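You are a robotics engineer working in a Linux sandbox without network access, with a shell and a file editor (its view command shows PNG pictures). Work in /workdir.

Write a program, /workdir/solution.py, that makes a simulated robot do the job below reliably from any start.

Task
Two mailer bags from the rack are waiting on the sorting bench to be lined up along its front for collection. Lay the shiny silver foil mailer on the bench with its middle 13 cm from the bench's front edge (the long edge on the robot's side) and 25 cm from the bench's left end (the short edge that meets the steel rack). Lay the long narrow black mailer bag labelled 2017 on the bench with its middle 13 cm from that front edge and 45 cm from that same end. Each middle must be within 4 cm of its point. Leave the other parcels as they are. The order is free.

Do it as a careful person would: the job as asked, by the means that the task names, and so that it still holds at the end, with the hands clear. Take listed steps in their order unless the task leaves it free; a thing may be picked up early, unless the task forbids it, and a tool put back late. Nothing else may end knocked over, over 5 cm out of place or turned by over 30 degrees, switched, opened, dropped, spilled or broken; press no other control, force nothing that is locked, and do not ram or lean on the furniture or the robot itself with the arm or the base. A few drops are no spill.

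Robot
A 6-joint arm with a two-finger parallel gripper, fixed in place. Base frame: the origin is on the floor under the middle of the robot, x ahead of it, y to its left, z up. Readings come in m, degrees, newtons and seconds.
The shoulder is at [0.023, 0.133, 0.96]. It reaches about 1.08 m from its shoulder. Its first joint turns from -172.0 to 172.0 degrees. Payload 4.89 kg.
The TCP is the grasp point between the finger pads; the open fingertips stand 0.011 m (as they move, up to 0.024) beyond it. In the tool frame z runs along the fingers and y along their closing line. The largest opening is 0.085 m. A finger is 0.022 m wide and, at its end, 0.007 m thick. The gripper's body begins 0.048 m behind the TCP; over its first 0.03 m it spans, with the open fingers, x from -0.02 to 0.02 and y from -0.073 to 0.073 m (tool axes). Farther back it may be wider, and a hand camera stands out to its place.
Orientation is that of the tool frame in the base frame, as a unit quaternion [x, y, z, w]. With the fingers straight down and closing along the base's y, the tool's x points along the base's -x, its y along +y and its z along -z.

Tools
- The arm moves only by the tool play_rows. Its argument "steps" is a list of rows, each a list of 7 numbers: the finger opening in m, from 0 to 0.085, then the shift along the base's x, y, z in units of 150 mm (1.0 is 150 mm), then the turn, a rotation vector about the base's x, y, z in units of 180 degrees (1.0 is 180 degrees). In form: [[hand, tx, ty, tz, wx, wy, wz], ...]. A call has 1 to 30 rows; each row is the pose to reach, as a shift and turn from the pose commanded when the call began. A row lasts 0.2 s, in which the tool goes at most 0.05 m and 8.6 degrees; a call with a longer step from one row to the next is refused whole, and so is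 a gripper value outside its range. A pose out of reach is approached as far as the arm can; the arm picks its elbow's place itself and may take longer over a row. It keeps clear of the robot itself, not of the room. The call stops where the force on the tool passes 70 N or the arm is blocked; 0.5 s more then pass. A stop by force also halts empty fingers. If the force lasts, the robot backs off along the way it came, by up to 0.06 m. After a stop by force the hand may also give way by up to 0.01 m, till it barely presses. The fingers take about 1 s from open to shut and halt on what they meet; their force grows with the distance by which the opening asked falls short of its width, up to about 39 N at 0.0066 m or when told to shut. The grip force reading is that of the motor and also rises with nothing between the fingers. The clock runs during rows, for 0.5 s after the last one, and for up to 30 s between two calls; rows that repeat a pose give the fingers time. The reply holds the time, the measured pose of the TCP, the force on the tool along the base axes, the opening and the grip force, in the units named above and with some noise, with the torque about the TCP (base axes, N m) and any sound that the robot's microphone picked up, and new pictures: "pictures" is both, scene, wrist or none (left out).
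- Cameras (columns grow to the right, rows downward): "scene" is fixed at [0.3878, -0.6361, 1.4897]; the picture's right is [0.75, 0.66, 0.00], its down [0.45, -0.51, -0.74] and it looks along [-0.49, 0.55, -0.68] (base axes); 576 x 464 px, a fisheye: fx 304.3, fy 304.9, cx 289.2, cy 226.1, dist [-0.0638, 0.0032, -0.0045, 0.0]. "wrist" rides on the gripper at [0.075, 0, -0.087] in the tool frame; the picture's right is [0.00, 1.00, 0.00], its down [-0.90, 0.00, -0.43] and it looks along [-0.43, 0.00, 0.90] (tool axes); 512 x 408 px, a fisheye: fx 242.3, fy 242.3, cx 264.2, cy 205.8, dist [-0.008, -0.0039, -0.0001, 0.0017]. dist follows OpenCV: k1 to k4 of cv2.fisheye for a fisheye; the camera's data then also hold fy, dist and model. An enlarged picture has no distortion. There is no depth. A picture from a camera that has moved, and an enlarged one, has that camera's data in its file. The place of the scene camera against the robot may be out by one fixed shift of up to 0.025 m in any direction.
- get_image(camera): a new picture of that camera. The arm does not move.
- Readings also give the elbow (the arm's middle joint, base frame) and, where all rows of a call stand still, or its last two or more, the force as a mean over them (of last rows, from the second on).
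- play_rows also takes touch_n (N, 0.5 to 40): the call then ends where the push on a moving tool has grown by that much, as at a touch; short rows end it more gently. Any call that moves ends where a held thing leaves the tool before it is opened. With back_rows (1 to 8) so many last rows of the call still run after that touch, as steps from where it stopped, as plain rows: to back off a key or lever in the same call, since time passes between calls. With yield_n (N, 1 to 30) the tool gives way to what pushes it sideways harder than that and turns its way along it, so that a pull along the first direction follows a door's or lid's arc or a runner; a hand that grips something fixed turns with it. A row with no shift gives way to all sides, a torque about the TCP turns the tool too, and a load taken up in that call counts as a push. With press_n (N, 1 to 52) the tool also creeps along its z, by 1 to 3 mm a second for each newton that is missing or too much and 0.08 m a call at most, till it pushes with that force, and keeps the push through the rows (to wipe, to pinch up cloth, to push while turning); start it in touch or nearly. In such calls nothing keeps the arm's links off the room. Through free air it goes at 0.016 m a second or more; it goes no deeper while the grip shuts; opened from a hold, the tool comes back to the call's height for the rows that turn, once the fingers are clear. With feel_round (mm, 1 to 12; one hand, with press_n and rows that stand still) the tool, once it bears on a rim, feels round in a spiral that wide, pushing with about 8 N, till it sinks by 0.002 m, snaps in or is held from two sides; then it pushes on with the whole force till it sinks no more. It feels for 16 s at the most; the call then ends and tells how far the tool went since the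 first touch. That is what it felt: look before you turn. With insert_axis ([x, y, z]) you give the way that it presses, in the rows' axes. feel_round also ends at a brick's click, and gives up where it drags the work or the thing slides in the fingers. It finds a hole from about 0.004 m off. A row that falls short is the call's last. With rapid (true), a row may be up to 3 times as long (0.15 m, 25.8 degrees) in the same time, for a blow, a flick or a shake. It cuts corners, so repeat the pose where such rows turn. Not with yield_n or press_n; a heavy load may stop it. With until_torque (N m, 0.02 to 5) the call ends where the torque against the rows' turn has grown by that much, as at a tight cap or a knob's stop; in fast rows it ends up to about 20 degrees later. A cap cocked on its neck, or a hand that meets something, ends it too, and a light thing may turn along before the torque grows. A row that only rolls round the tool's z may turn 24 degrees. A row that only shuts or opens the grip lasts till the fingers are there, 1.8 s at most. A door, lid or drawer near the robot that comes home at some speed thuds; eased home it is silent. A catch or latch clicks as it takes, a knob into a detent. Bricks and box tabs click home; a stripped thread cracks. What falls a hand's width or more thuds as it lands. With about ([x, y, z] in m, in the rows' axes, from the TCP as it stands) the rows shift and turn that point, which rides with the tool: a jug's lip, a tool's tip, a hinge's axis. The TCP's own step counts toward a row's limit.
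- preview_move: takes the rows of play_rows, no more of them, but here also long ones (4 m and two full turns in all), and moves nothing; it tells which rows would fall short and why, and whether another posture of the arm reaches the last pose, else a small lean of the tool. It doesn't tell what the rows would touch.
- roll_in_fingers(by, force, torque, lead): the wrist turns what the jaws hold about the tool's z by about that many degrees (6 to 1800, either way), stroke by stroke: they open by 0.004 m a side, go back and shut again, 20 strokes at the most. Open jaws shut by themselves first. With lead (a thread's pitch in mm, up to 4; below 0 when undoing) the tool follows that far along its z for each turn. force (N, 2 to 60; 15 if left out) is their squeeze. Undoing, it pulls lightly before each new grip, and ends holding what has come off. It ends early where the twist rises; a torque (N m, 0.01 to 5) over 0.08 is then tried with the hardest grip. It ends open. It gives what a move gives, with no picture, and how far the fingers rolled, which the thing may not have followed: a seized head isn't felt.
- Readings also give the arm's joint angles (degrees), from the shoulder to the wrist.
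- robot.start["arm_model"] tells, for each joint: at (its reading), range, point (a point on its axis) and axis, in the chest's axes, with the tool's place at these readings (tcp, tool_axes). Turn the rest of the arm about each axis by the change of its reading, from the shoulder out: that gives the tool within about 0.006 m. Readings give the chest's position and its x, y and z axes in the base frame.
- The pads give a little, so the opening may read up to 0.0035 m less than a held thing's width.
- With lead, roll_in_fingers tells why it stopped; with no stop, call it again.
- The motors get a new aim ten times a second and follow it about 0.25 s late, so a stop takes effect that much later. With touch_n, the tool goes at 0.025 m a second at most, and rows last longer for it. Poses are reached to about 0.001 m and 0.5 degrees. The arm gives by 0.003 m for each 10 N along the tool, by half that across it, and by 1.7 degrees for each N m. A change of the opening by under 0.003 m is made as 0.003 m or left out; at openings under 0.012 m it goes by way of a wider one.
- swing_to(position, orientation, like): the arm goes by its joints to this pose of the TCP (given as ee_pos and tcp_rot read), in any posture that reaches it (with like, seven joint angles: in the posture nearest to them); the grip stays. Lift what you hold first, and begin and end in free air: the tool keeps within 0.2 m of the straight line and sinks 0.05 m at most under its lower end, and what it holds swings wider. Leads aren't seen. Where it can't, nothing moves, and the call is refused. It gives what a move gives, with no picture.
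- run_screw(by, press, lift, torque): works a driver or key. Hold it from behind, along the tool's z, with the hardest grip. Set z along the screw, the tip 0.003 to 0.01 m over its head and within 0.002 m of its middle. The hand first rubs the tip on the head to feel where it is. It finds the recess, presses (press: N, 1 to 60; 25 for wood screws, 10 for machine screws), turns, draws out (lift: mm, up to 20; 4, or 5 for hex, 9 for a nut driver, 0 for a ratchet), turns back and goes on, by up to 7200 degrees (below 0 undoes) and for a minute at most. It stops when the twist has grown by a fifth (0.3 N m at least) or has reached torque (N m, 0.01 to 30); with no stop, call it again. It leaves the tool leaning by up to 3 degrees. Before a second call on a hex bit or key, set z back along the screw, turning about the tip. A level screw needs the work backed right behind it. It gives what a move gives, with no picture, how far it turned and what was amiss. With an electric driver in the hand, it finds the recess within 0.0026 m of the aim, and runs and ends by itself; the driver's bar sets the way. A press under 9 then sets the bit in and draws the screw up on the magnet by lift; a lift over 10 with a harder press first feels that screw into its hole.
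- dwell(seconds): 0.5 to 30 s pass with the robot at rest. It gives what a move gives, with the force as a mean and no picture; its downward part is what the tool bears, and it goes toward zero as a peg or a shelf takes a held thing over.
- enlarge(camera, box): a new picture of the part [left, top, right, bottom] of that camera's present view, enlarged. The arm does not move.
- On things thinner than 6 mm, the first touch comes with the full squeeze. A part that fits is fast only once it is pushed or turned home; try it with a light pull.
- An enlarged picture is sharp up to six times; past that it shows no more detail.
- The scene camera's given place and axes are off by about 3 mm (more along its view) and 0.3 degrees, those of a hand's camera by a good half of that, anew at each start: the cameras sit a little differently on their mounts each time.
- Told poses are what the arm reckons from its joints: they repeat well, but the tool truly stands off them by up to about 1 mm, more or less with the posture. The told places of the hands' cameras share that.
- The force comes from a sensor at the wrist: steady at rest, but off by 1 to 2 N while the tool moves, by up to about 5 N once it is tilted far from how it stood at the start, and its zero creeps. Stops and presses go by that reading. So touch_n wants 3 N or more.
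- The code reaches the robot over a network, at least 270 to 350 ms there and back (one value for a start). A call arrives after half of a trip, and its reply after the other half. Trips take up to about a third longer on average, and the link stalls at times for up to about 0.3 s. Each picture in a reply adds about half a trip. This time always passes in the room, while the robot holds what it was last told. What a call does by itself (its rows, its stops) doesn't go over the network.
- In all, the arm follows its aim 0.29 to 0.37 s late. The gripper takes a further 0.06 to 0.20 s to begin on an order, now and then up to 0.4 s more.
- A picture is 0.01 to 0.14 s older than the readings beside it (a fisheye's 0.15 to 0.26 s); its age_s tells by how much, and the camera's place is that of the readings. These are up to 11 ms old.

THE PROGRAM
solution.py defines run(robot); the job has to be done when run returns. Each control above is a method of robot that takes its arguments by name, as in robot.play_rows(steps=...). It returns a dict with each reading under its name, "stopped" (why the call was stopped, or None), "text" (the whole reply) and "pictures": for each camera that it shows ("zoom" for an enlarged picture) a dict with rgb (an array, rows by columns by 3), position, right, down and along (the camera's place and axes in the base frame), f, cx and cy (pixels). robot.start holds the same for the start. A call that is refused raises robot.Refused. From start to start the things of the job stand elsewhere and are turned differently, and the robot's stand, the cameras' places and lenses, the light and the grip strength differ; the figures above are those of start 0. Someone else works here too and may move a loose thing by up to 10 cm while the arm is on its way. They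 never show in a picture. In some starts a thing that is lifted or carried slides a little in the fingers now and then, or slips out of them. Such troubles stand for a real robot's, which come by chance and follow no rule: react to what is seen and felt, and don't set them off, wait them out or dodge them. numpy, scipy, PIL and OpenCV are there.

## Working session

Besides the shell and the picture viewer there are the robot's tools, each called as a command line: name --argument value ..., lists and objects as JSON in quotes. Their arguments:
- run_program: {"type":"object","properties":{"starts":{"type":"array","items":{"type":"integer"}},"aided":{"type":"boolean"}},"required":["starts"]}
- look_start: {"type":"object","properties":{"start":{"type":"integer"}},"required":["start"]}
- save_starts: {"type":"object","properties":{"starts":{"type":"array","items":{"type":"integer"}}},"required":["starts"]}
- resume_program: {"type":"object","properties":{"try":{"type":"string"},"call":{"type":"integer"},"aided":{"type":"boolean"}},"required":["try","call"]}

Start 0 reads:
t: 0.0
ee_pos: [0.532, 0.272, 1.0411]
tcp_rot: [-0.001, 1.0, 0.0, 0.001]
wrist_force: [0.0, 0.0, 0.0]
torque: [0.0, 0.0, 0.0]
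opening: 0.0853
grasp_force: 0.1
joint angles: [15.7, 6.6, 0.0, 98.1, 104.7, 90.0, 15.7]
elbow: [0.105, 0.0199, 1.382]
chest position: [0.0001, -0.0002, 0.96]
chest axes: [[1.0, 0.0, 0.0], [0.0, 1.0, 0.0], [0.0, 0.0, 1.0]]
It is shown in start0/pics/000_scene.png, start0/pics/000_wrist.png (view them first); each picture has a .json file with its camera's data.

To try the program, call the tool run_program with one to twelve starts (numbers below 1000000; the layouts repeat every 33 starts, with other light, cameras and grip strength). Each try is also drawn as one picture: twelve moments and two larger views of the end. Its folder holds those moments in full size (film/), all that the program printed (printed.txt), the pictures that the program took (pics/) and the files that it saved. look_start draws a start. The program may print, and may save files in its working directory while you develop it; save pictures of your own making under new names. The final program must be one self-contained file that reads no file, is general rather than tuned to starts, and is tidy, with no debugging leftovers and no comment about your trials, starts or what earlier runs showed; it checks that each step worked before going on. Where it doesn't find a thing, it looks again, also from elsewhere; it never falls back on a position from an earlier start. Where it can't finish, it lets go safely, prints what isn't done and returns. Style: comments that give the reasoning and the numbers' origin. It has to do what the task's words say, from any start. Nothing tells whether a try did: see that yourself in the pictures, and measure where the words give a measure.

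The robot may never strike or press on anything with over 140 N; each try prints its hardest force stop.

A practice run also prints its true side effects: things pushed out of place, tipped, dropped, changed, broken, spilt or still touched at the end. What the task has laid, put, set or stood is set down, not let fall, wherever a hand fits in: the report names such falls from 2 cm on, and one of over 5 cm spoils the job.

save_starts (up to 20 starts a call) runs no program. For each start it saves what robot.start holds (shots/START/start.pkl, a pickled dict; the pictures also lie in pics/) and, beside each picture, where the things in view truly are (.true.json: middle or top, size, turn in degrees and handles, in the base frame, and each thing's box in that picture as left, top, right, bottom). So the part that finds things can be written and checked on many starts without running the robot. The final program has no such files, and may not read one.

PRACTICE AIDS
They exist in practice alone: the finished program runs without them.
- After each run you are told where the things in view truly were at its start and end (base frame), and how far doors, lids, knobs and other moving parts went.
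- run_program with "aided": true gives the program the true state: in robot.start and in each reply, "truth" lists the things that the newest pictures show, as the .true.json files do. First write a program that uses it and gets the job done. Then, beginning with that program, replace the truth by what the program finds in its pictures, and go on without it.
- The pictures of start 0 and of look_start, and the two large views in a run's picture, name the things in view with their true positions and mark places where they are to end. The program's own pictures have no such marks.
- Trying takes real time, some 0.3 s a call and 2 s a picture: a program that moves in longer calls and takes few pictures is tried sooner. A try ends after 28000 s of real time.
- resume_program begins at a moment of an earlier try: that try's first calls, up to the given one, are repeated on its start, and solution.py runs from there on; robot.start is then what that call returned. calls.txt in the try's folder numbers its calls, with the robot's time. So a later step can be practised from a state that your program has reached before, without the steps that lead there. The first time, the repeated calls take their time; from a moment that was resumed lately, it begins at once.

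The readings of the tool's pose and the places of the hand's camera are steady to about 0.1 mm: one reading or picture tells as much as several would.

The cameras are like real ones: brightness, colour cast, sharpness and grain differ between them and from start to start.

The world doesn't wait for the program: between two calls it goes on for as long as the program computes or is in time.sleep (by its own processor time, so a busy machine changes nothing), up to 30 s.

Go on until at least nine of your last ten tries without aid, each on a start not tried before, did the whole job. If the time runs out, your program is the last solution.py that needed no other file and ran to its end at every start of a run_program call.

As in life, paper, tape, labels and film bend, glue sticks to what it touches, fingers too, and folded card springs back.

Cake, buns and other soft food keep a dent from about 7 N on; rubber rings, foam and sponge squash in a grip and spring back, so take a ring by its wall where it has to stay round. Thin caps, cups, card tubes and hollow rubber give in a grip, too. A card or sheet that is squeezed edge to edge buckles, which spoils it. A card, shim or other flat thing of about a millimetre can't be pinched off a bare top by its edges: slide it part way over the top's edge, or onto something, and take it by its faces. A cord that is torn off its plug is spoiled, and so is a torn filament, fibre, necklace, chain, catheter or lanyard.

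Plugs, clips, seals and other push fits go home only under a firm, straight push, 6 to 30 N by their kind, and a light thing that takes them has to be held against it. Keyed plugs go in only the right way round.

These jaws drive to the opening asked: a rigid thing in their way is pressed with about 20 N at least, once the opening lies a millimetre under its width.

```bash
cd /workdir; ls -laR . | head -50; cat start0/pics/*.json; nproc; free -g; python3 -V; pip list 2>/dev/null
```

```text
.:
total 16
drwxr-xr-x  4 agent agent 4096 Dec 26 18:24 .
drwxr-xr-x 22 root  root  4096 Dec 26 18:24 ..
drwxr-xr-x  2 agent agent 4096 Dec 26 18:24 pics
drwxr-xr-x  3 agent agent 4096 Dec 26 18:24 start0

./pics:
total 8
drwxr-xr-x 2 agent agent 4096 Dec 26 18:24 .
drwxr-xr-x 4 agent agent 4096 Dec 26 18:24 ..

./start0:
total 12
drwxr-xr-x 3 agent agent 4096 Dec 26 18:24 .
drwxr-xr-x 4 agent agent 4096 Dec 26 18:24 ..
drwxr-xr-x 2 agent agent 4096 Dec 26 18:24 pics

./start0/pics:
total 616
drwxr-xr-x 2 agent agent   4096 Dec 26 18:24 .
drwxr-xr-x 3 agent agent   4096 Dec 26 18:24 ..
-rw-r--r-- 1 agent agent    271 Jan  1  1970 000_scene.json
-rw-r--r-- 1 agent agent 319348 Jan  1  1970 000_scene.png
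-rw-r--r-- 1 agent agent    273 Jan  1  1970 000_wrist.json
-rw-r--r-- 1 agent agent 293319 Jan  1  1970 000_wrist.png
{"position": [0.3878, -0.6361, 1.4897], "right": [0.7511, 0.6602, 0.0], "down": [0.4463, -0.5078, -0.7369], "along": [-0.4865, 0.5535, -0.676], "f": 304.3, "cx": 289.2, "cy": 226.1, "fy": 304.9, "dist": [-0.0638, 0.0032, -0.0045, 0.0], "model": "fisheye", "age_s": 0.191}{"position": [0.4573, 0.271, 1.1279], "right": [-0.0016, 1.0, -0.0011], "down": [0.9024, 0.0019, 0.4309], "along": [0.4309, -0.0004, -0.9024], "f": 242.3, "cx": 264.2, "cy": 205.8, "fy": 242.3, "dist": [-0.008, -0.0039, -0.0001, 0.0017], "model": "fisheye", "age_s": 0.207}2
               total        used        free      shared  buff/cache   available
Mem:               3           0           3           0           0           3
Swap:              0           0           0
Python 3.13.15
```

View /workdir/start0/pics/000_scene.png

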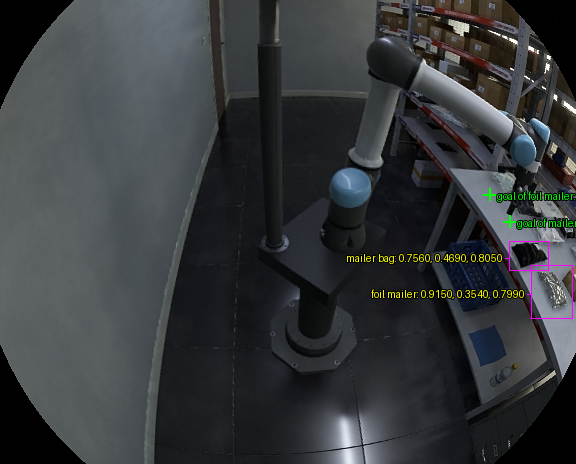

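View /workdir/start0/pics/000_wrist.png

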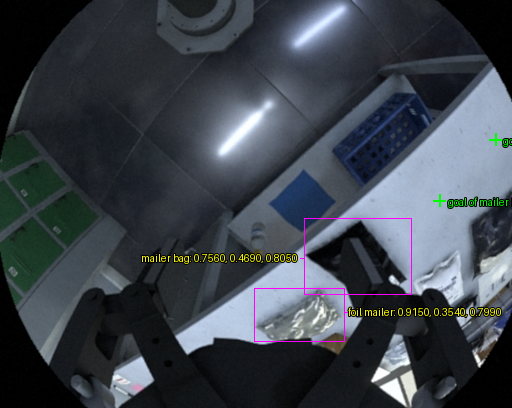

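save_starts --starts '[0,1,2,3,4,5,6,7,8,9,10,11,12,13,14,15,16,17,18,19]'

```text
shots/0: start.pkl, pics/000_scene.true.json, pics/000_wrist.true.json
shots/1: start.pkl, pics/000_scene.true.json, pics/000_wrist.true.json
shots/2: start.pkl, pics/000_scene.true.json, pics/000_wrist.true.json
shots/3: start.pkl, pics/000_scene.true.json, pics/000_wrist.true.json
shots/4: start.pkl, pics/000_scene.true.json, pics/000_wrist.true.json
shots/5: start.pkl, pics/000_scene.true.json, pics/000_wrist.true.json
shots/6: start.pkl, pics/000_scene.true.json, pics/000_wrist.true.json
shots/7: start.pkl, pics/000_scene.true.json, pics/000_wrist.true.json
shots/8: start.pkl, pics/000_scene.true.json, pics/000_wrist.true.json
shots/9: start.pkl, pics/000_scene.true.json, pics/000_wrist.true.json
shots/10: start.pkl, pics/000_scene.true.json, pics/000_wrist.true.json
shots/11: start.pkl, pics/000_scene.true.json, pics/000_wrist.true.json
shots/12: start.pkl, pics/000_scene.true.json, pics/000_wrist.true.json
shots/13: start.pkl, pics/000_scene.true.json, pics/000_wrist.true.json
shots/14: start.pkl, pics/000_scene.true.json, pics/000_wrist.true.json
shots/15: start.pkl, pics/000_scene.true.json, pics/000_wrist.true.json
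shots/16: start.pkl, pics/000_scene.true.json, pics/000_wrist.true.json
shots/17: start.pkl, pics/000_scene.true.json, pics/000_wrist.true.json
shots/18: start.pkl, pics/000_scene.true.json, pics/000_wrist.true.json
shots/19: start.pkl, pics/000_scene.true.json, pics/000_wrist.true.json
```

look_start --start 1

```text
t: 0.0
ee_pos: [0.5029, 0.2696, 1.0996]
tcp_rot: [-0.001, 1.0, -0.001, 0.001]
wrist_force: [0.0, 0.0, 0.0]
torque: [0.0, 0.0, 0.0]
opening: 0.0853
grasp_force: 0.1
joint angles: [16.4, 1.5, 0.0, 94.8, 96.4, 90.1, 16.3]
elbow: [0.069, 0.01, 1.385]
chest position: [-0.0001, -0.0001, 0.9599]
chest axes: [[1.0, 0.0, 0.0], [0.0, 1.0, 0.0], [0.0, 0.0, 1.0]]
pictures: runs/002_start1/pics/000_scene.png, runs/002_start1/pics/000_wrist.png
```

save_starts --starts '[20,21,22,23,24,25,26,27,28,29,30,31,32]'

```text
shots/20: start.pkl, pics/000_scene.true.json, pics/000_wrist.true.json
shots/21: start.pkl, pics/000_scene.true.json, pics/000_wrist.true.json
shots/22: start.pkl, pics/000_scene.true.json, pics/000_wrist.true.json
shots/23: start.pkl, pics/000_scene.true.json, pics/000_wrist.true.json
shots/24: start.pkl, pics/000_scene.true.json, pics/000_wrist.true.json
shots/25: start.pkl, pics/000_scene.true.json, pics/000_wrist.true.json
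shots/26: start.pkl, pics/000_scene.true.json, pics/000_wrist.true.json
shots/27: start.pkl, pics/000_scene.true.json, pics/000_wrist.true.json
shots/28: start.pkl, pics/000_scene.true.json, pics/000_wrist.true.json
shots/29: start.pkl, pics/000_scene.true.json, pics/000_wrist.true.json
shots/30: start.pkl, pics/000_scene.true.json, pics/000_wrist.true.json
shots/31: start.pkl, pics/000_scene.true.json, pics/000_wrist.true.json
shots/32: start.pkl, pics/000_scene.true.json, pics/000_wrist.true.json
```

```bash
cd /workdir; ls shots/0 shots/0/pics; cat shots/0/pics/*.true.json; python3 -c "
import pickle
d=pickle.load(open('shots/0/start.pkl','rb'))
for k,v in d.items():
    if k!='pictures': print(k,':',v)
for k,v in d['pictures'].items(): print(k,{a:(b if a!='rgb' else b.shape) for a,b in v.items()})
import cv2,scipy,numpy,PIL;print(cv2.__version__,scipy.__version__,numpy.__version__,PIL.__version__)
"; python3 -c "import sklearn"; python3 -c "import torch"; python3 -c "import matplotlib"; which gcc g++
```

```text
shots/0:
pics
start.pkl

shots/0/pics:
000_scene.json
000_scene.png
000_scene.true.json
000_wrist.json
000_wrist.png
000_wrist.true.json
{"time_s": 0.0, "things": [{"name": "foil mailer", "centre": [0.915, 0.354, 0.799], "size": [0.2, 0.12, 0.037], "yaw": 133.0, "tilt": 0, "foot_top_z": [0.78, 0.817], "box": [531, 265, 572, 318]}, {"name": "sorting bench front", "top": [0.894, 0.329, 0.78], "size": [1.64, 0.23], "yaw": -45.0}, {"name": "mailer bag", "centre": [0.756, 0.469, 0.805], "size": [0.235, 0.117, 0.05], "yaw": 45.0, "tilt": 0, "foot_top_z": [0.78, 0.83], "box": [509, 241, 548, 270]}]}{"time_s": 0.0, "things": [{"name": "foil mailer", "centre": [0.915, 0.354, 0.799], "size": [0.2, 0.12, 0.037], "yaw": 133.0, "tilt": 0, "foot_top_z": [0.78, 0.817], "box":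 [254, 288, 344, 341]}, {"name": "sorting bench front", "top": [0.894, 0.329, 0.78], "size": [1.64, 0.23], "yaw": -45.0}, {"name": "mailer bag", "centre": [0.756, 0.469, 0.805], "size": [0.235, 0.117, 0.05], "yaw": 45.0, "tilt": 0, "foot_top_z": [0.78, 0.83], "box": [304, 218, 411, 294]}]}stopped : None
text : t: 0.0
ee_pos: [0.532, 0.272, 1.0411]
tcp_rot: [-0.001, 1.0, 0.0, 0.001]
wrist_force: [0.0, 0.0, 0.0]
torque: [0.0, 0.0, 0.0]
opening: 0.0853
grasp_force: 0.1
joint angles: [15.7, 6.6, 0.0, 98.1, 104.7, 90.0, 15.7]
elbow: [0.105, 0.0199, 1.382]
chest position: [0.0001, -0.0002, 0.96]
chest axes: [[1.0, 0.0, 0.0], [0.0, 1.0, 0.0], [0.0, 0.0, 1.0]]
t : 0.0
ee_pos : [0.532, 0.272, 1.0411]
tcp_rot : [-0.001, 1.0, 0.0, 0.001]
wrist_force : [0.0, 0.0, 0.0]
torque : [0.0, 0.0, 0.0]
opening : 0.0853
grasp_force : 0.1
joint angles : [15.7, 6.6, 0.0, 98.1, 104.7, 90.0, 15.7]
elbow : [0.105, 0.0199, 1.382]
chest position : [0.0001, -0.0002, 0.96]
chest axes : [[1.0, 0.0, 0.0], [0.0, 1.0, 0.0], [0.0, 0.0, 1.0]]
arm_model : {'at': [15.72, 6.56, 0.0, 98.11, 104.74, 90.03, 15.66], 'range': [[-170.0, 170.0], [-95.0, 112.0], [0.0, 0.0], [2.0, 164.0], [-66.0, 273.0], [-170.0, 170.0], [-175.0, 175.0]], 'point': [[0.06, 0.0, 0.0], [0.0226, 0.1328, 0.0], [0.0226, 0.1328, 0.0], [0.1048, 0.0199, 0.4222], [0.4699, 0.1227, 0.3229], [0.4355, 0.2449, 0.3229], [0.5318, 0.272, 0.223]], 'axis': [[0.0, 0.0, 1.0], [-0.271, 0.9626, 0.0], [0.0, 0.0, 0.0], [-0.271, 0.9626, 0.0], [0.271, -0.9626, 0.0], [-0.9626, -0.271, -0.0012], [0.0012, -0.0001, -1.0]], 'slides': [False, False, False, False, False, False, False], 'tcp': [0.532, 0.272, 0.081], 'tool_axes': [[-1.0, -0.0012, -0.0012], [-0.0012, 1.0, -0.0001], [0.0012, -0.0001, -1.0]]}
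scene {'position': array([ 0.3878, -0.6361,  1.4897]), 'right': array([0.7511, 0.6602, 0.    ]), 'down': array([ 0.4463, -0.5078, -0.7369]), 'along': array([-0.4865,  0.5535, -0.676 ]), 'f': 304.3, 'cx': 289.2, 'cy': 226.1, 'fy': 304.9, 'dist': array([-0.0638,  0.0032, -0.0045,  0.    ]), 'model': 'fisheye', 'age_s': 0.191, 'rgb': (464, 576, 3)}
wrist {'position': array([0.4573, 0.271 , 1.1279]), 'right': array([-0.0016,  1.    , -0.0011]), 'down': array([0.9024, 0.0019, 0.4309]), 'along': array([ 4.309e-01, -4.000e-04, -9.024e-01]), 'f': 242.3, 'cx': 264.2, 'cy': 205.8, 'fy': 242.3, 'dist': array([-0.008 , -0.0039, -0.0001,  0.0017]), 'model': 'fisheye', 'age_s': 0.207, 'rgb': (408, 512, 3)}
4.12.0 1.16.1 2.3.5 12.3.0Traceback (most recent call last):
  File "<string>", line 1, in <module>
    import sklearn
ModuleNotFoundError: No module named 'sklearn'
Traceback (most recent call last):
  File "<string>", line 1, in <module>
    import torch
ModuleNotFoundError: No module named 'torch'
Traceback (most recent call last):
  File "<string>", line 1, in <module>
    import matplotlib
ModuleNotFoundError: No module named 'matplotlib'
which: no gcc in (/usr/local/sbin:/usr/local/bin:/usr/sbin:/usr/bin:/sbin:/bin)
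which: no g++ in (/usr/local/sbin:/usr/local/bin:/usr/sbin:/usr/bin:/sbin:/bin)
```

View /workdir/runs/002_start1/pics/000_scene.png

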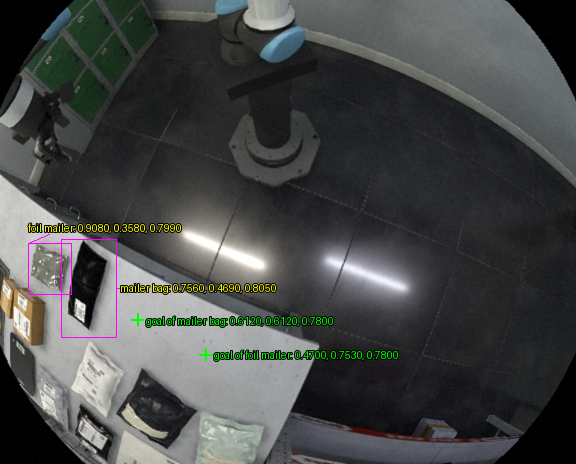

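View /workdir/runs/002_start1/pics/000_wrist.png

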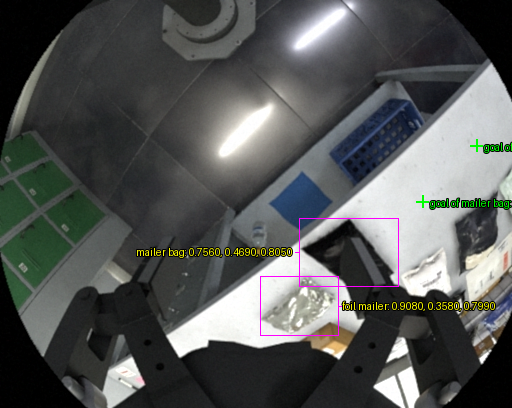

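```bash
cd /workdir; cat > tab.py <<'E'
import json,pickle,numpy as np
for s in range(33):
    d=pickle.load(open(f'shots/{s}/start.pkl','rb'))
    T={}
    for c in('scene','wrist'):
        for t in json.load(open(f'shots/{s}/pics/000_{c}.true.json'))['things']: T[t['name']]=t
    print(s,d['ee_pos'],d['chest position'][2],'sc',d['pictures']['scene']['position'],d['pictures']['scene']['rgb'].shape,d['pictures']['scene'].get('model'),d['pictures']['wrist']['rgb'].shape,d['pictures']['wrist']['f'],d['pictures']['wrist'].get('model'))
    for n,t in T.items(): print('     ',n,t.get('centre',t.get('top')),t['size'],t['yaw'])
E
python3 tab.py
python3 -c "
import cv2,numpy as np
for c in ('scene','wrist'):
  for k in range(3):
    ims=[cv2.resize(cv2.imread(f'shots/{s}/pics/000_{c}.png'),(480,384)) if s<33 else np.zeros((384,480,3),np.uint8) for s in range(12*k,12*k+12)]
    for i,im in enumerate(ims): cv2.putText(im,str(12*k+i),(5,25),0,1,(0,255,255),2)
    cv2.imwrite(f'pics/m_{c}{k}.png',np.vstack([np.hstack(ims[4*i:4*i+4]) for i in range(3)]))
"
```

```text
0 [0.532, 0.272, 1.0411] 0.96 sc [ 0.3878 -0.6361  1.4897] (464, 576, 3) fisheye (408, 512, 3) 242.3 fisheye
      foil mailer [0.915, 0.354, 0.799] [0.2, 0.12, 0.037] 133.0
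      sorting bench front [0.894, 0.329, 0.78] [1.64, 0.23] -45.0
      mailer bag [0.756, 0.469, 0.805] [0.235, 0.117, 0.05] 45.0
1 [0.5029, 0.2696, 1.0996] 0.9599 sc [0.2183 0.6463 1.482 ] (464, 576, 3) fisheye (408, 512, 3) 242.3 fisheye
      foil mailer [0.908, 0.358, 0.799] [0.2, 0.12, 0.037] 147.0
      sorting bench front [0.894, 0.329, 0.78] [1.64, 0.23] -45.0
      mailer bag [0.756, 0.469, 0.805] [0.235, 0.117, 0.05] 45.0
2 [0.292, 0.3251, 1.0978] 0.96 sc [0.4078 0.4857 1.3276] (464, 576, 3) fisheye (408, 512, 3) 242.3 fisheye
      foil mailer [0.76, 0.307, 0.799] [0.2, 0.12, 0.037] 28.0
      sorting bench front [0.788, 0.293, 0.78] [1.64, 0.23] -45.0
      mailer bag [0.65, 0.433, 0.805] [0.235, 0.117, 0.05] 45.0
3 [0.5343, 0.1696, 1.0307] 0.9601 sc [0.2402 0.6514 1.3321] (464, 576, 3) fisheye (408, 512, 3) 242.3 fisheye
      foil mailer [0.914, 0.326, 0.799] [0.2, 0.12, 0.037] 180.0
      sorting bench front [0.894, 0.329, 0.78] [1.64, 0.23] -45.0
      mailer bag [0.756, 0.469, 0.805] [0.235, 0.117, 0.05] 45.0
4 [0.0694, 0.5899, 1.0324] 0.9602 sc [ 0.2275 -0.4786  1.3361] (464, 576, 3) fisheye (408, 512, 3) 242.3 fisheye
      foil mailer [0.934, 0.378, 0.799] [0.2, 0.12, 0.037] 143.0
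      sorting bench front [0.894, 0.329, 0.78] [1.64, 0.23] -45.0
      mailer bag [0.756, 0.469, 0.805] [0.235, 0.117, 0.05] 45.0
5 [0.3994, 0.3471, 1.0418] 0.9599 sc [0.062  0.6588 1.4865] (464, 576, 3) fisheye (408, 512, 3) 242.3 fisheye
      foil mailer [0.877, 0.297, 0.799] [0.2, 0.12, 0.037] -35.0
      sorting bench front [0.859, 0.293, 0.78] [1.64, 0.23] -45.0
      mailer bag [0.721, 0.433, 0.805] [0.235, 0.117, 0.05] 45.0
6 [0.3687, 0.4609, 1.0533] 0.96 sc [ 0.2087 -0.6325  1.4928] (464, 576, 3) fisheye (408, 512, 3) 242.3 fisheye
      foil mailer [0.844, 0.286, 0.799] [0.2, 0.12, 0.037] 142.0
      sorting bench front [0.859, 0.294, 0.78] [1.64, 0.23] -45.0
      mailer bag [0.721, 0.434, 0.805] [0.235, 0.117, 0.05] 45.0
7 [0.5835, 0.2612, 1.1154] 0.9602 sc [ 0.387  -0.6346  1.4918] (464, 576, 3) fisheye (408, 512, 3) 242.3 fisheye
      foil mailer [0.899, 0.333, 0.799] [0.2, 0.12, 0.037] 45.0
      sorting bench front [0.894, 0.329, 0.78] [1.64, 0.23] -45.0
      mailer bag [0.751, 0.499, 0.805] [0.235, 0.117, 0.05] 140.0
8 [0.6234, 0.1392, 1.0082] 0.9602 sc [0.4099 0.497  1.4838] (464, 576, 3) fisheye (408, 512, 3) 242.3 fisheye
      foil mailer [0.793, 0.298, 0.799] [0.2, 0.12, 0.037] 45.0
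      sorting bench front [0.788, 0.293, 0.78] [1.64, 0.23] -45.0
      mailer bag [0.652, 0.457, 0.805] [0.235, 0.117, 0.05] 44.0
9 [0.2509, 0.5918, 1.0353] 0.96 sc [0.4189 0.6474 1.4904] (464, 576, 3) fisheye (408, 512, 3) 242.3 fisheye
      foil mailer [0.828, 0.263, 0.799] [0.2, 0.12, 0.037] 45.0
      sorting bench front [0.824, 0.258, 0.78] [1.64, 0.23] -45.0
      mailer bag [0.673, 0.412, 0.805] [0.235, 0.117, 0.05] 143.0
10 [0.6171, 0.0902, 1.0899] 0.9601 sc [0.0718 0.4967 1.4948] (464, 576, 3) fisheye (408, 512, 3) 242.3 fisheye
      foil mailer [0.76, 0.304, 0.799] [0.2, 0.12, 0.037] -141.0
      sorting bench front [0.788, 0.294, 0.78] [1.64, 0.23] -45.0
      mailer bag [0.643, 0.45, 0.805] [0.235, 0.117, 0.05] 50.0
11 [0.2423, 0.4876, 1.0981] 0.96 sc [0.0647 0.6332 1.4955] (464, 576, 3) fisheye (408, 512, 3) 242.3 fisheye
      foil mailer [0.864, 0.298, 0.799] [0.2, 0.12, 0.037] 45.0
      sorting bench front [0.859, 0.293, 0.78] [1.64, 0.23] -45.0
      mailer bag [0.684, 0.437, 0.805] [0.235, 0.117, 0.05] 138.0
12 [0.0319, 0.5775, 1.0965] 0.96 sc [0.2374 0.5101 1.4918] (464, 576, 3) fisheye (408, 512, 3) 242.3 fisheye
      foil mailer [0.813, 0.333, 0.799] [0.2, 0.12, 0.037] 33.0
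      sorting bench front [0.824, 0.329, 0.78] [1.64, 0.23] -45.0
      mailer bag [0.686, 0.469, 0.805] [0.235, 0.117, 0.05] 45.0
13 [0.3085, 0.4888, 1.0645] 0.9599 sc [0.2436 0.6499 1.3386] (464, 576, 3) fisheye (408, 512, 3) 242.3 fisheye
      foil mailer [0.94, 0.326, 0.799] [0.2, 0.12, 0.037] 130.0
      sorting bench front [0.93, 0.293, 0.78] [1.64, 0.23] -45.0
      mailer bag [0.792, 0.433, 0.805] [0.235, 0.117, 0.05] 45.0
14 [0.5587, 0.0474, 1.054] 0.9601 sc [0.2194 0.6387 1.4843] (464, 576, 3) fisheye (408, 512, 3) 242.3 fisheye
      foil mailer [0.889, 0.263, 0.799] [0.2, 0.12, 0.037] 121.0
      sorting bench front [0.894, 0.258, 0.78] [1.64, 0.23] -45.0
      mailer bag [0.756, 0.398, 0.805] [0.235, 0.117, 0.05] 45.0
15 [0.0404, 0.4712, 1.1103] 0.9601 sc [ 0.0602 -0.6364  1.3283] (464, 576, 3) fisheye (408, 512, 3) 242.3 fisheye
      foil mailer [0.867, 0.38, 0.799] [0.2, 0.12, 0.037] 31.0
      mailer bag [0.721, 0.504, 0.805] [0.235, 0.117, 0.05] 45.0
16 [0.2205, 0.4239, 1.0975] 0.96 sc [0.0696 0.6397 1.3351] (464, 576, 3) fisheye (408, 512, 3) 242.3 fisheye
      foil mailer [0.868, 0.292, 0.799] [0.2, 0.12, 0.037] 48.0
      sorting bench front [0.859, 0.293, 0.78] [1.64, 0.23] -45.0
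      mailer bag [0.721, 0.433, 0.805] [0.235, 0.117, 0.05] 45.0
17 [0.1491, 0.4051, 1.1122] 0.96 sc [0.0727 0.5085 1.5004] (464, 576, 3) fisheye (408, 512, 3) 242.3 fisheye
      foil mailer [0.876, 0.254, 0.799] [0.2, 0.12, 0.037] -48.0
      sorting bench front [0.894, 0.258, 0.78] [1.64, 0.23] -45.0
      mailer bag [0.756, 0.398, 0.805] [0.235, 0.117, 0.05] 45.0
18 [0.1969, 0.481, 1.029] 0.9601 sc [0.2375 0.6481 1.3289] (464, 576, 3) fisheye (408, 512, 3) 242.3 fisheye
      foil mailer [0.807, 0.34, 0.799] [0.2, 0.12, 0.037] 52.0
      mailer bag [0.686, 0.469, 0.805] [0.235, 0.117, 0.05] 45.0
19 [0.0944, 0.6123, 1.0226] 0.96 sc [ 0.0662 -0.4815  1.3418] (464, 576, 3) fisheye (408, 512, 3) 242.3 fisheye
      foil mailer [0.827, 0.282, 0.799] [0.2, 0.12, 0.037] 133.0
      sorting bench front [0.824, 0.258, 0.78] [1.64, 0.23] -45.0
      mailer bag [0.686, 0.398, 0.805] [0.235, 0.117, 0.05] 45.0
20 [0.4696, 0.2003, 1.0732] 0.9601 sc [ 0.0439 -0.6302  1.4926] (464, 576, 3) fisheye (408, 512, 3) 242.3 fisheye
      foil mailer [0.794, 0.281, 0.799] [0.2, 0.12, 0.037] 152.0
      sorting bench front [0.788, 0.293, 0.78] [1.64, 0.23] -45.0
      mailer bag [0.65, 0.433, 0.805] [0.235, 0.117, 0.05] 45.0
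21 [0.5318, 0.1776, 1.078] 0.96 sc [0.243  0.6523 1.497 ] (464, 576, 3) fisheye (408, 512, 3) 242.3 fisheye
      foil mailer [0.864, 0.298, 0.799] [0.2, 0.12, 0.037] 45.0
      sorting bench front [0.859, 0.293, 0.78] [1.64, 0.23] -45.0
      mailer bag [0.709, 0.428, 0.805] [0.235, 0.117, 0.05] 90.0
22 [0.3888, 0.1993, 1.0601] 0.9602 sc [0.0648 0.5145 1.4926] (464, 576, 3) fisheye (408, 512, 3) 242.3 fisheye
      foil mailer [0.894, 0.328, 0.799] [0.2, 0.12, 0.037] 124.0
      sorting bench front [0.859, 0.293, 0.78] [1.64, 0.23] -45.0
      mailer bag [0.721, 0.433, 0.805] [0.235, 0.117, 0.05] 45.0
23 [0.537, 0.2936, 1.0655] 0.9599 sc [ 0.0495 -0.4831  1.3282] (464, 576, 3) fisheye (408, 512, 3) 242.3 fisheye
      foil mailer [0.903, 0.285, 0.799] [0.2, 0.12, 0.037] -57.0
      sorting bench front [0.894, 0.258, 0.78] [1.64, 0.23] -45.0
      mailer bag [0.756, 0.398, 0.805] [0.235, 0.117, 0.05] 45.0
24 [0.1831, 0.6012, 1.0427] 0.9602 sc [ 0.2103 -0.4769  1.3462] (464, 576, 3) fisheye (408, 512, 3) 242.3 fisheye
      foil mailer [0.884, 0.345, 0.799] [0.2, 0.12, 0.037] 142.0
      sorting bench front [0.859, 0.293, 0.78] [1.64, 0.23] -45.0
      mailer bag [0.721, 0.433, 0.805] [0.235, 0.117, 0.05] 45.0
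25 [0.2395, 0.4003, 1.1077] 0.96 sc [0.397  0.6412 1.3234] (464, 576, 3) fisheye (408, 512, 3) 242.3 fisheye
      foil mailer [0.864, 0.227, 0.799] [0.2, 0.12, 0.037] 45.0
      sorting bench front [0.859, 0.223, 0.78] [1.64, 0.23] -45.0
      mailer bag [0.725, 0.343, 0.805] [0.235, 0.117, 0.05] 41.0
26 [0.4963, 0.3661, 1.0878] 0.96 sc [0.4072 0.6555 1.3233] (464, 576, 3) fisheye (408, 512, 3) 242.3 fisheye
      foil mailer [0.927, 0.276, 0.799] [0.2, 0.12, 0.037] -27.0
      sorting bench front [0.93, 0.293, 0.78] [1.64, 0.23] -45.0
      mailer bag [0.792, 0.433, 0.805] [0.235, 0.117, 0.05] 45.0
27 [0.6436, 0.0339, 1.103] 0.9599 sc [ 0.4206 -0.6358  1.348 ] (464, 576, 3) fisheye (408, 512, 3) 242.3 fisheye
      foil mailer [0.864, 0.298, 0.799] [0.2, 0.12, 0.037] 45.0
      sorting bench front [0.859, 0.293, 0.78] [1.64, 0.23] -45.0
      mailer bag [0.706, 0.44, 0.805] [0.235, 0.117, 0.05] 179.0
28 [0.5716, 0.0975, 1.044] 0.9599 sc [0.0492 0.6405 1.4835] (464, 576, 3) fisheye (408, 512, 3) 242.3 fisheye
      foil mailer [0.873, 0.288, 0.799] [0.2, 0.12, 0.037] -48.0
      sorting bench front [0.824, 0.258, 0.78] [1.64, 0.23] -45.0
      mailer bag [0.686, 0.398, 0.805] [0.235, 0.117, 0.05] 45.0
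29 [0.5377, 0.2841, 1.042] 0.9602 sc [0.0634 0.6386 1.3288] (464, 576, 3) fisheye (408, 512, 3) 242.3 fisheye
      foil mailer [0.91, 0.267, 0.799] [0.2, 0.12, 0.037] 34.0
      sorting bench front [0.894, 0.258, 0.78] [1.64, 0.23] -45.0
      mailer bag [0.756, 0.398, 0.805] [0.235, 0.117, 0.05] 45.0
30 [0.0733, 0.4247, 1.0427] 0.96 sc [0.4131 0.5032 1.4856] (464, 576, 3) fisheye (408, 512, 3) 242.3 fisheye
      foil mailer [0.864, 0.272, 0.799] [0.2, 0.12, 0.037] 37.0
      sorting bench front [0.859, 0.293, 0.78] [1.64, 0.23] -45.0
      mailer bag [0.721, 0.433, 0.805] [0.235, 0.117, 0.05] 45.0
31 [0.1649, 0.4067, 1.0871] 0.96 sc [ 0.4158 -0.6393  1.3304] (464, 576, 3) fisheye (408, 512, 3) 242.3 fisheye
      foil mailer [0.912, 0.332, 0.799] [0.2, 0.12, 0.037] 37.0
      mailer bag [0.756, 0.469, 0.805] [0.235, 0.117, 0.05] 45.0
32 [0.2866, 0.4946, 1.0986] 0.96 sc [ 0.0714 -0.637   1.507 ] (464, 576, 3) fisheye (408, 512, 3) 242.3 fisheye
      foil mailer [0.818, 0.304, 0.799] [0.2, 0.12, 0.037] -41.0
      sorting bench front [0.788, 0.293, 0.78] [1.64, 0.23] -45.0
      mailer bag [0.65, 0.433, 0.805] [0.235, 0.117, 0.05] 45.0
```

View /workdir/pics/m_scene0.png

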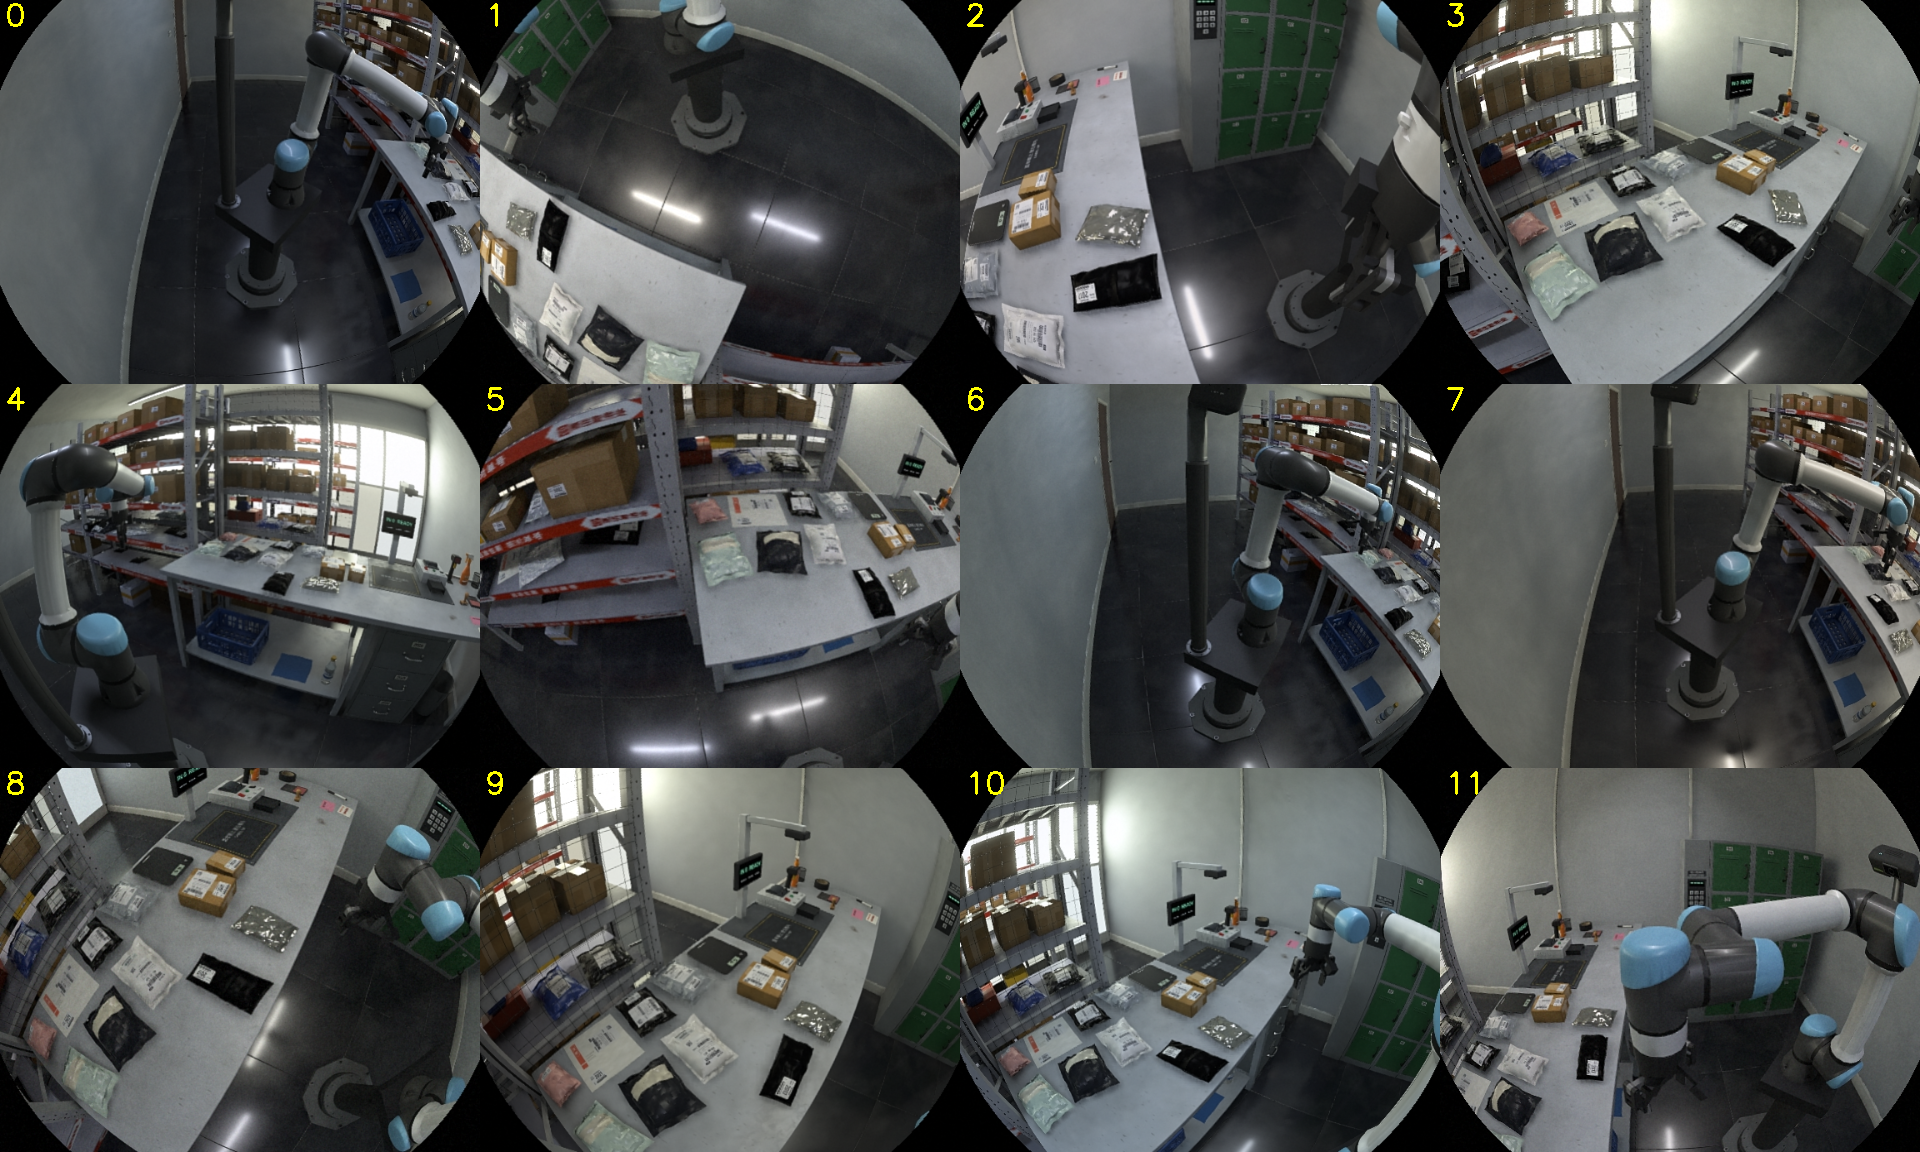

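View /workdir/pics/m_wrist0.png

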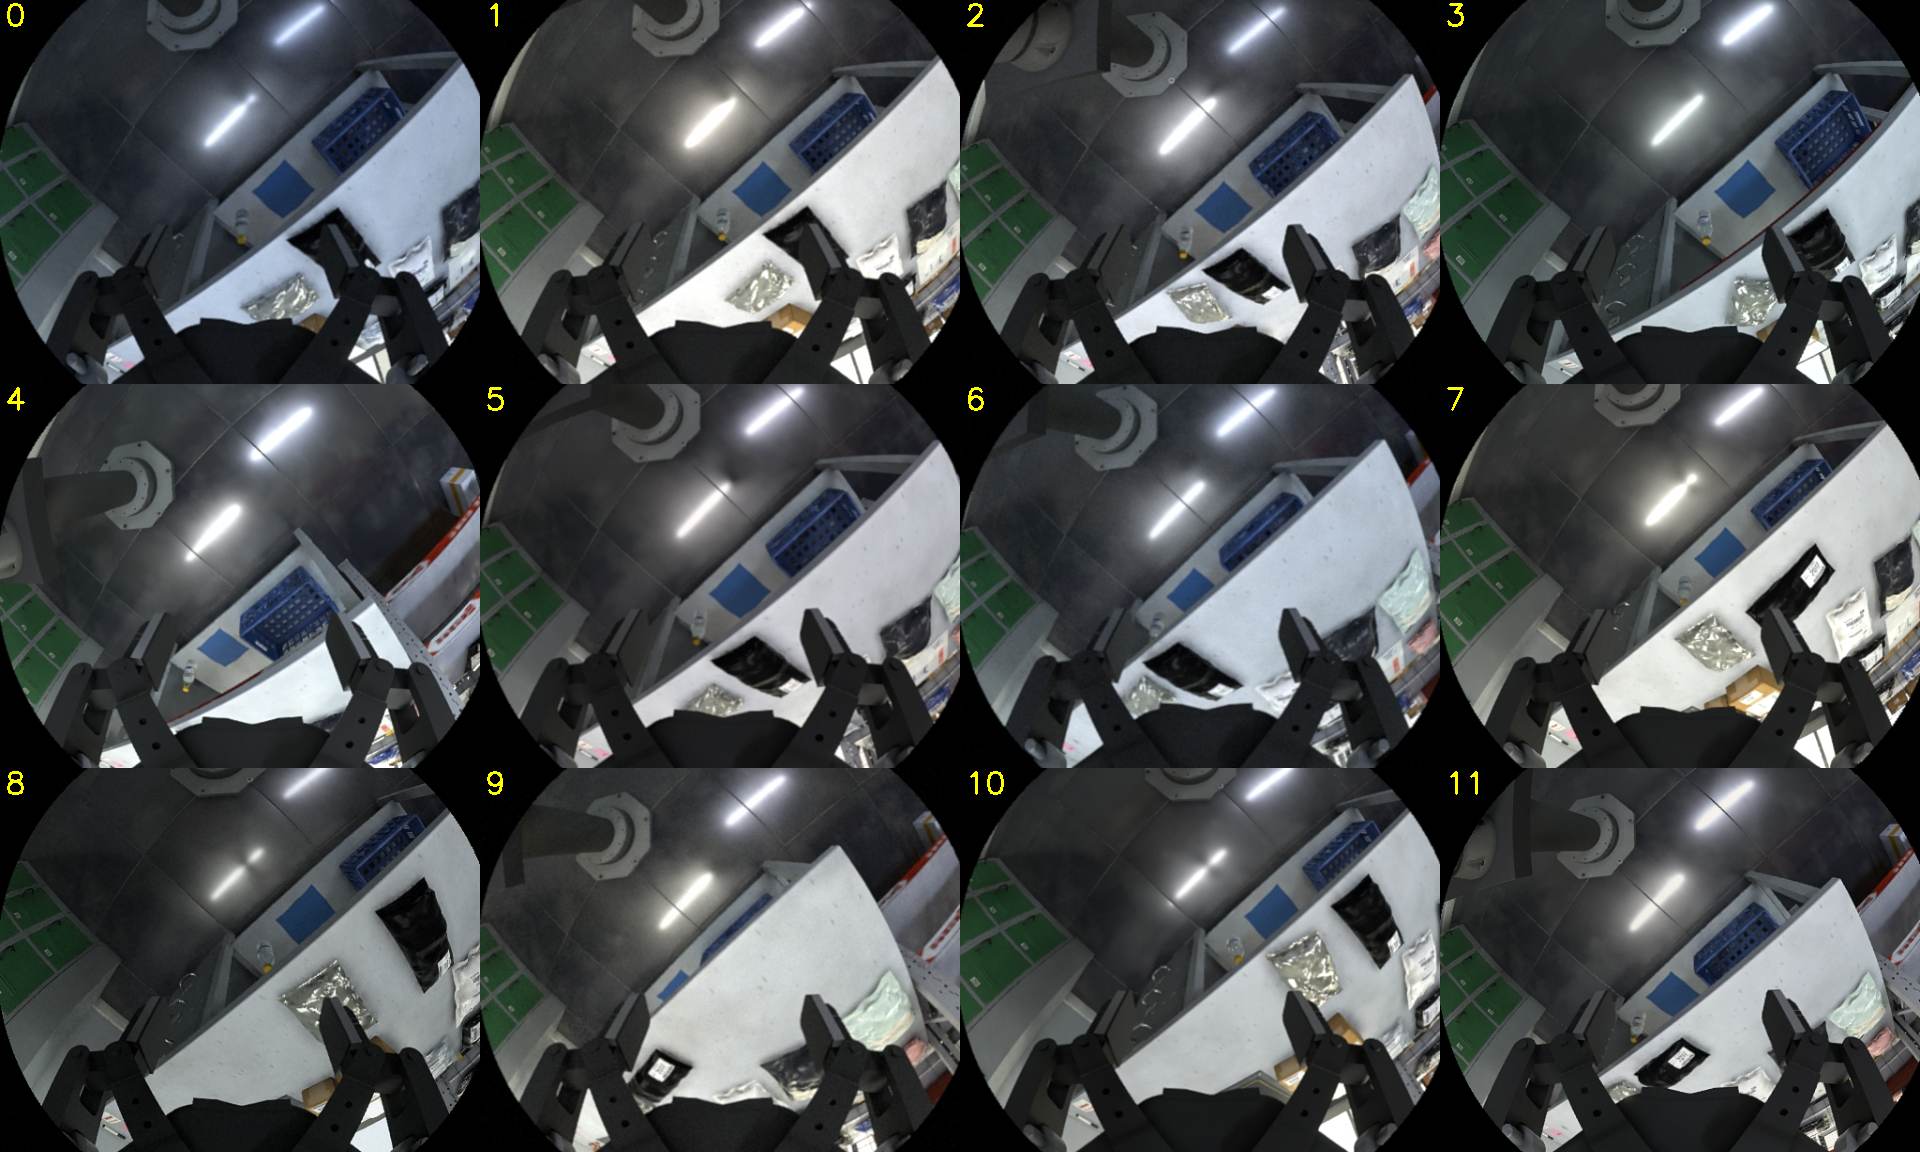

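```bash
cd /workdir; cat > lib.py <<'E'
import numpy as np, cv2, pickle
from scipy.spatial.transform import Rotation as Rot

def tool_rot(heading, lean=0.0, roll=0.0):
    """fingers down; heading: direction (deg) in which the camera looks (tool -x); lean: fingers tip toward heading"""
    base = Rot.from_matrix(np.diag([-1.0, 1.0, -1.0]))
    return Rot.from_euler('z', heading, degrees=True) * Rot.from_euler('y', -lean, degrees=True) * base

class Arm:
    def __init__(s, robot):
        s.r = robot; s.last = robot.start
        s.p = np.array(robot.start['ee_pos'], float); s.R = Rot.from_quat(robot.start['tcp_rot']); s.hand = 0.085
    def rows(s, p, R, hand, step=0.045, astep=8.0, hold=0):
        d = np.asarray(p) - s.p; w = (R * s.R.inv()).as_rotvec()
        n = max(1, int(np.ceil(max(np.linalg.norm(d) / step, np.degrees(np.linalg.norm(w)) / astep))))
        return n, d, w
    def move(s, p=None, R=None, hand=None, step=0.045, astep=8.0, hold=0, **kw):
        p = s.p if p is None else np.asarray(p, float); R = s.R if R is None else R
        if hand is not None: s.hand = hand
        while True:
            n, d, w = s.rows(p, R, s.hand, step, astep)
            m = min(n, 30 - hold)
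            rows = [[s.hand, *(d * k / n / 0.15), *(w * k / n / np.pi)] for k in range(1, m + 1)]
            k2 = dict(kw)
            if m == n: rows += [rows[-1]] * hold
            else: k2.pop('pictures', None)
            out = s.r.play_rows(steps=[[float(x) for x in r] for r in rows], **k2)
            s.last = out
            s.p = s.p + d * m / n; s.R = Rot.from_rotvec(w * m / n) * s.R
            if out['stopped'] or np.linalg.norm(np.array(out['ee_pos']) - s.p) > 0.01:
                s.p = np.array(out['ee_pos']); s.R = Rot.from_quat(out['tcp_rot']); break
            if m == n: break
        return out
def things(o):
    T = {}
    t = o.get('truth')
    if t is None: return T
    if isinstance(t, dict) and 'things' in t: t = t['things']
    if isinstance(t, dict):
        for v in t.values():
            for x in (v['things'] if isinstance(v, dict) else v): T[x['name']] = x
    else:
        for x in t: T[x['name']] = x
    return T
E
cat > exp1.py <<'E'
def run(robot):
    print(robot.start['truth'])
    a = Arm(robot); T = things(robot.start)
    m = np.array(T['mailer bag']['centre']); f = np.array(T['foil mailer']['centre'])
    U = np.array([1,-1,0])/2**.5; V = np.array([1,1,0])/2**.5; Z=np.array([0,0,1.])
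    o = a.move(m - 0.1*V + 0.3*Z, tool_rot(45, 0), hold=2, pictures='both'); print(o['text']); print(o['truth'])
    o = a.move(m - 0.1*V + 0.25*Z, tool_rot(45, -20), hold=2, pictures='wrist'); print(o['text'])
    o = a.move(m - 0.03*V + 0.12*Z, tool_rot(45, 0), hold=2, pictures='wrist'); print(o['text'])
    o = a.move(f - 0.05*V + 0.12*Z, tool_rot(45, 0), hold=2, pictures='wrist'); print(o['text'])
    o = a.move(f - 0.25*V + 0.12*Z, tool_rot(45, 0), hold=2)
    o = a.move(f - 0.25*V + 0.0*Z, tool_rot(45, 50), hold=2, pictures='wrist'); print(o['text'])
    robot.enlarge(camera='wrist', box=[150,100,370,276])
    o = a.move(m - 0.25*V + 0.0*Z, tool_rot(45, 50), hold=2, pictures='wrist'); print(o['text'])
    robot.enlarge(camera='wrist', box=[150,100,370,276])
E
cat lib.py exp1.py > solution.py
```

```text
(no output)
```

run_program --starts '[2]' --aided true

```text
start 2: the program ran to its end; ended at 19 s after 9 calls; force stops 0; side effects: none; picture: runs/004_start2/film.png
truly, at the start (base frame, m): foil mailer middle [0.76, 0.307, 0.799], turned 28.0 degrees; sorting bench front top [0.788, 0.293, 0.78], turned -45.0 degrees; mailer bag middle [0.65, 0.433, 0.805], turned 45.0 degrees
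truly, at the end (base frame, m): foil mailer middle [0.76, 0.307, 0.799], turned 28.0 degrees; sorting bench front top [0.788, 0.293, 0.78], turned -45.0 degrees; mailer bag middle [0.65, 0.433, 0.805], turned 45.0 degrees
 0.817]}, {'name': 'sorting bench front', 'top': [0.788, 0.293, 0.78], 'size': [1.64, 0.23], 'yaw': -45.0}, {'name': 'mailer bag', 'centre': [0.65, 0.433, 0.805], 'size': [0.235, 0.117, 0.05], 'yaw': 45.0, 'tilt': 0, 'foot_top_z': [0.78, 0.83]}]
t: 5.0
ee_pos: [0.5793, 0.3627, 1.0552]
tcp_rot: [-0.377, 0.91, -0.066, -0.159]
wrist_force: [0.8, -0.1, -0.5]
mean force: [0.2, -0.36, -0.16]
torque: [-0.01, 0.11, 0.02]
opening: 0.0853
grasp_force: 0.0
joint angles: [25.3, 30.4, 0.0, 61.3, 73.0, 96.6, -18.7]
elbow: [0.251, 0.0981, 1.327]
joints allow a turn about the tool's z of: [190.0, -150.0]
chest position: [-0.0, -0.0, 0.96]
chest axes: [[1.0, 0.0, 0.0], [0.0, 1.0, 0.0], [0.0, 0.0, 1.0]]
t: 7.3
ee_pos: [0.6288, 0.412, 0.9254]
tcp_rot: [-0.382, 0.924, 0.0, -0.001]
wrist_force: [-0.6, 0.2, 0.7]
mean force: [0.04, 0.8, 0.08]
torque: [-0.04, -0.08, 0.02]
opening: 0.0853
grasp_force: 0.0
joint angles: [24.9, 32.4, 0.0, 80.2, 112.7, 90.1, -19.9]
elbow: [0.2641, 0.103, 1.319]
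joints allow a turn about the tool's z of: [190.0, -150.0]
chest position: [-0.0, -0.0, 0.96]
chest axes: [[1.0, 0.0, 0.0], [0.0, 1.0, 0.0], [0.0, 0.0, 1.0]]
t: 9.7
ee_pos: [0.725, 0.2715, 0.9193]
tcp_rot: [-0.382, 0.924, 0.0, -0.001]
wrist_force: [-0.9, 1.0, -0.6]
mean force: [-0.51, 0.46, -0.18]
torque: [-0.16, -0.12, 0.0]
opening: 0.0853
grasp_force: 0.0
joint angles: [11.5, 34.8, 0.0, 77.3, 112.1, 90.1, -33.4]
elbow: [0.296, 0.0551, 1.309]
joints allow a turn about the tool's z of: [200.0, -140.0]
chest position: [-0.0, -0.0, 0.96]
chest axes: [[1.0, -0.0001, 0.0], [0.0001, 1.0, 0.0], [0.0, 0.0, 1.0]]
t: 15.0
ee_pos: [0.5832, 0.1305, 0.7992]
tcp_rot: [-0.345, 0.839, 0.16, 0.389]
wrist_force: [-2.8, 2.6, 0.9]
mean force: [-2.23, 2.65, 1.8]
torque: [-0.37, -0.16, -0.47]
opening: 0.0853
grasp_force: 0.0
joint angles: [-19.9, 36.6, 0.0, 139.7, 203.1, 46.3, -53.8]
elbow: [0.3002, -0.0798, 1.301]
joints allow a turn about the tool's z of: [230.0, -120.0]
chest position: [-0.0, -0.0, 0.96]
chest axes: [[1.0, 0.0, 0.0], [0.0, 1.0, 0.0], [0.0, 0.0, 1.0]]
t: 17.8
ee_pos: [0.4734, 0.2563, 0.8055]
tcp_rot: [-0.345, 0.839, 0.16, 0.389]
wrist_force: [-1.7, 2.3, 0.3]
mean force: [-2.22, 2.28, 0.7]
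torque: [-0.29, -0.09, -0.36]
opening: 0.0853
grasp_force: 0.0
joint angles: [-1.6, 40.6, 0.0, 150.5, 230.4, 56.5, -34.1]
elbow: [0.3359, -0.0008, 1.283]
joints allow a turn about the tool's z of: [210.0, -140.0]
chest position: [-0.0, -0.0, 0.96]
chest axes: [[1.0, 0.0, 0.0], [0.0, 1.0, 0.0], [0.0, 0.0, 1.0]]
```

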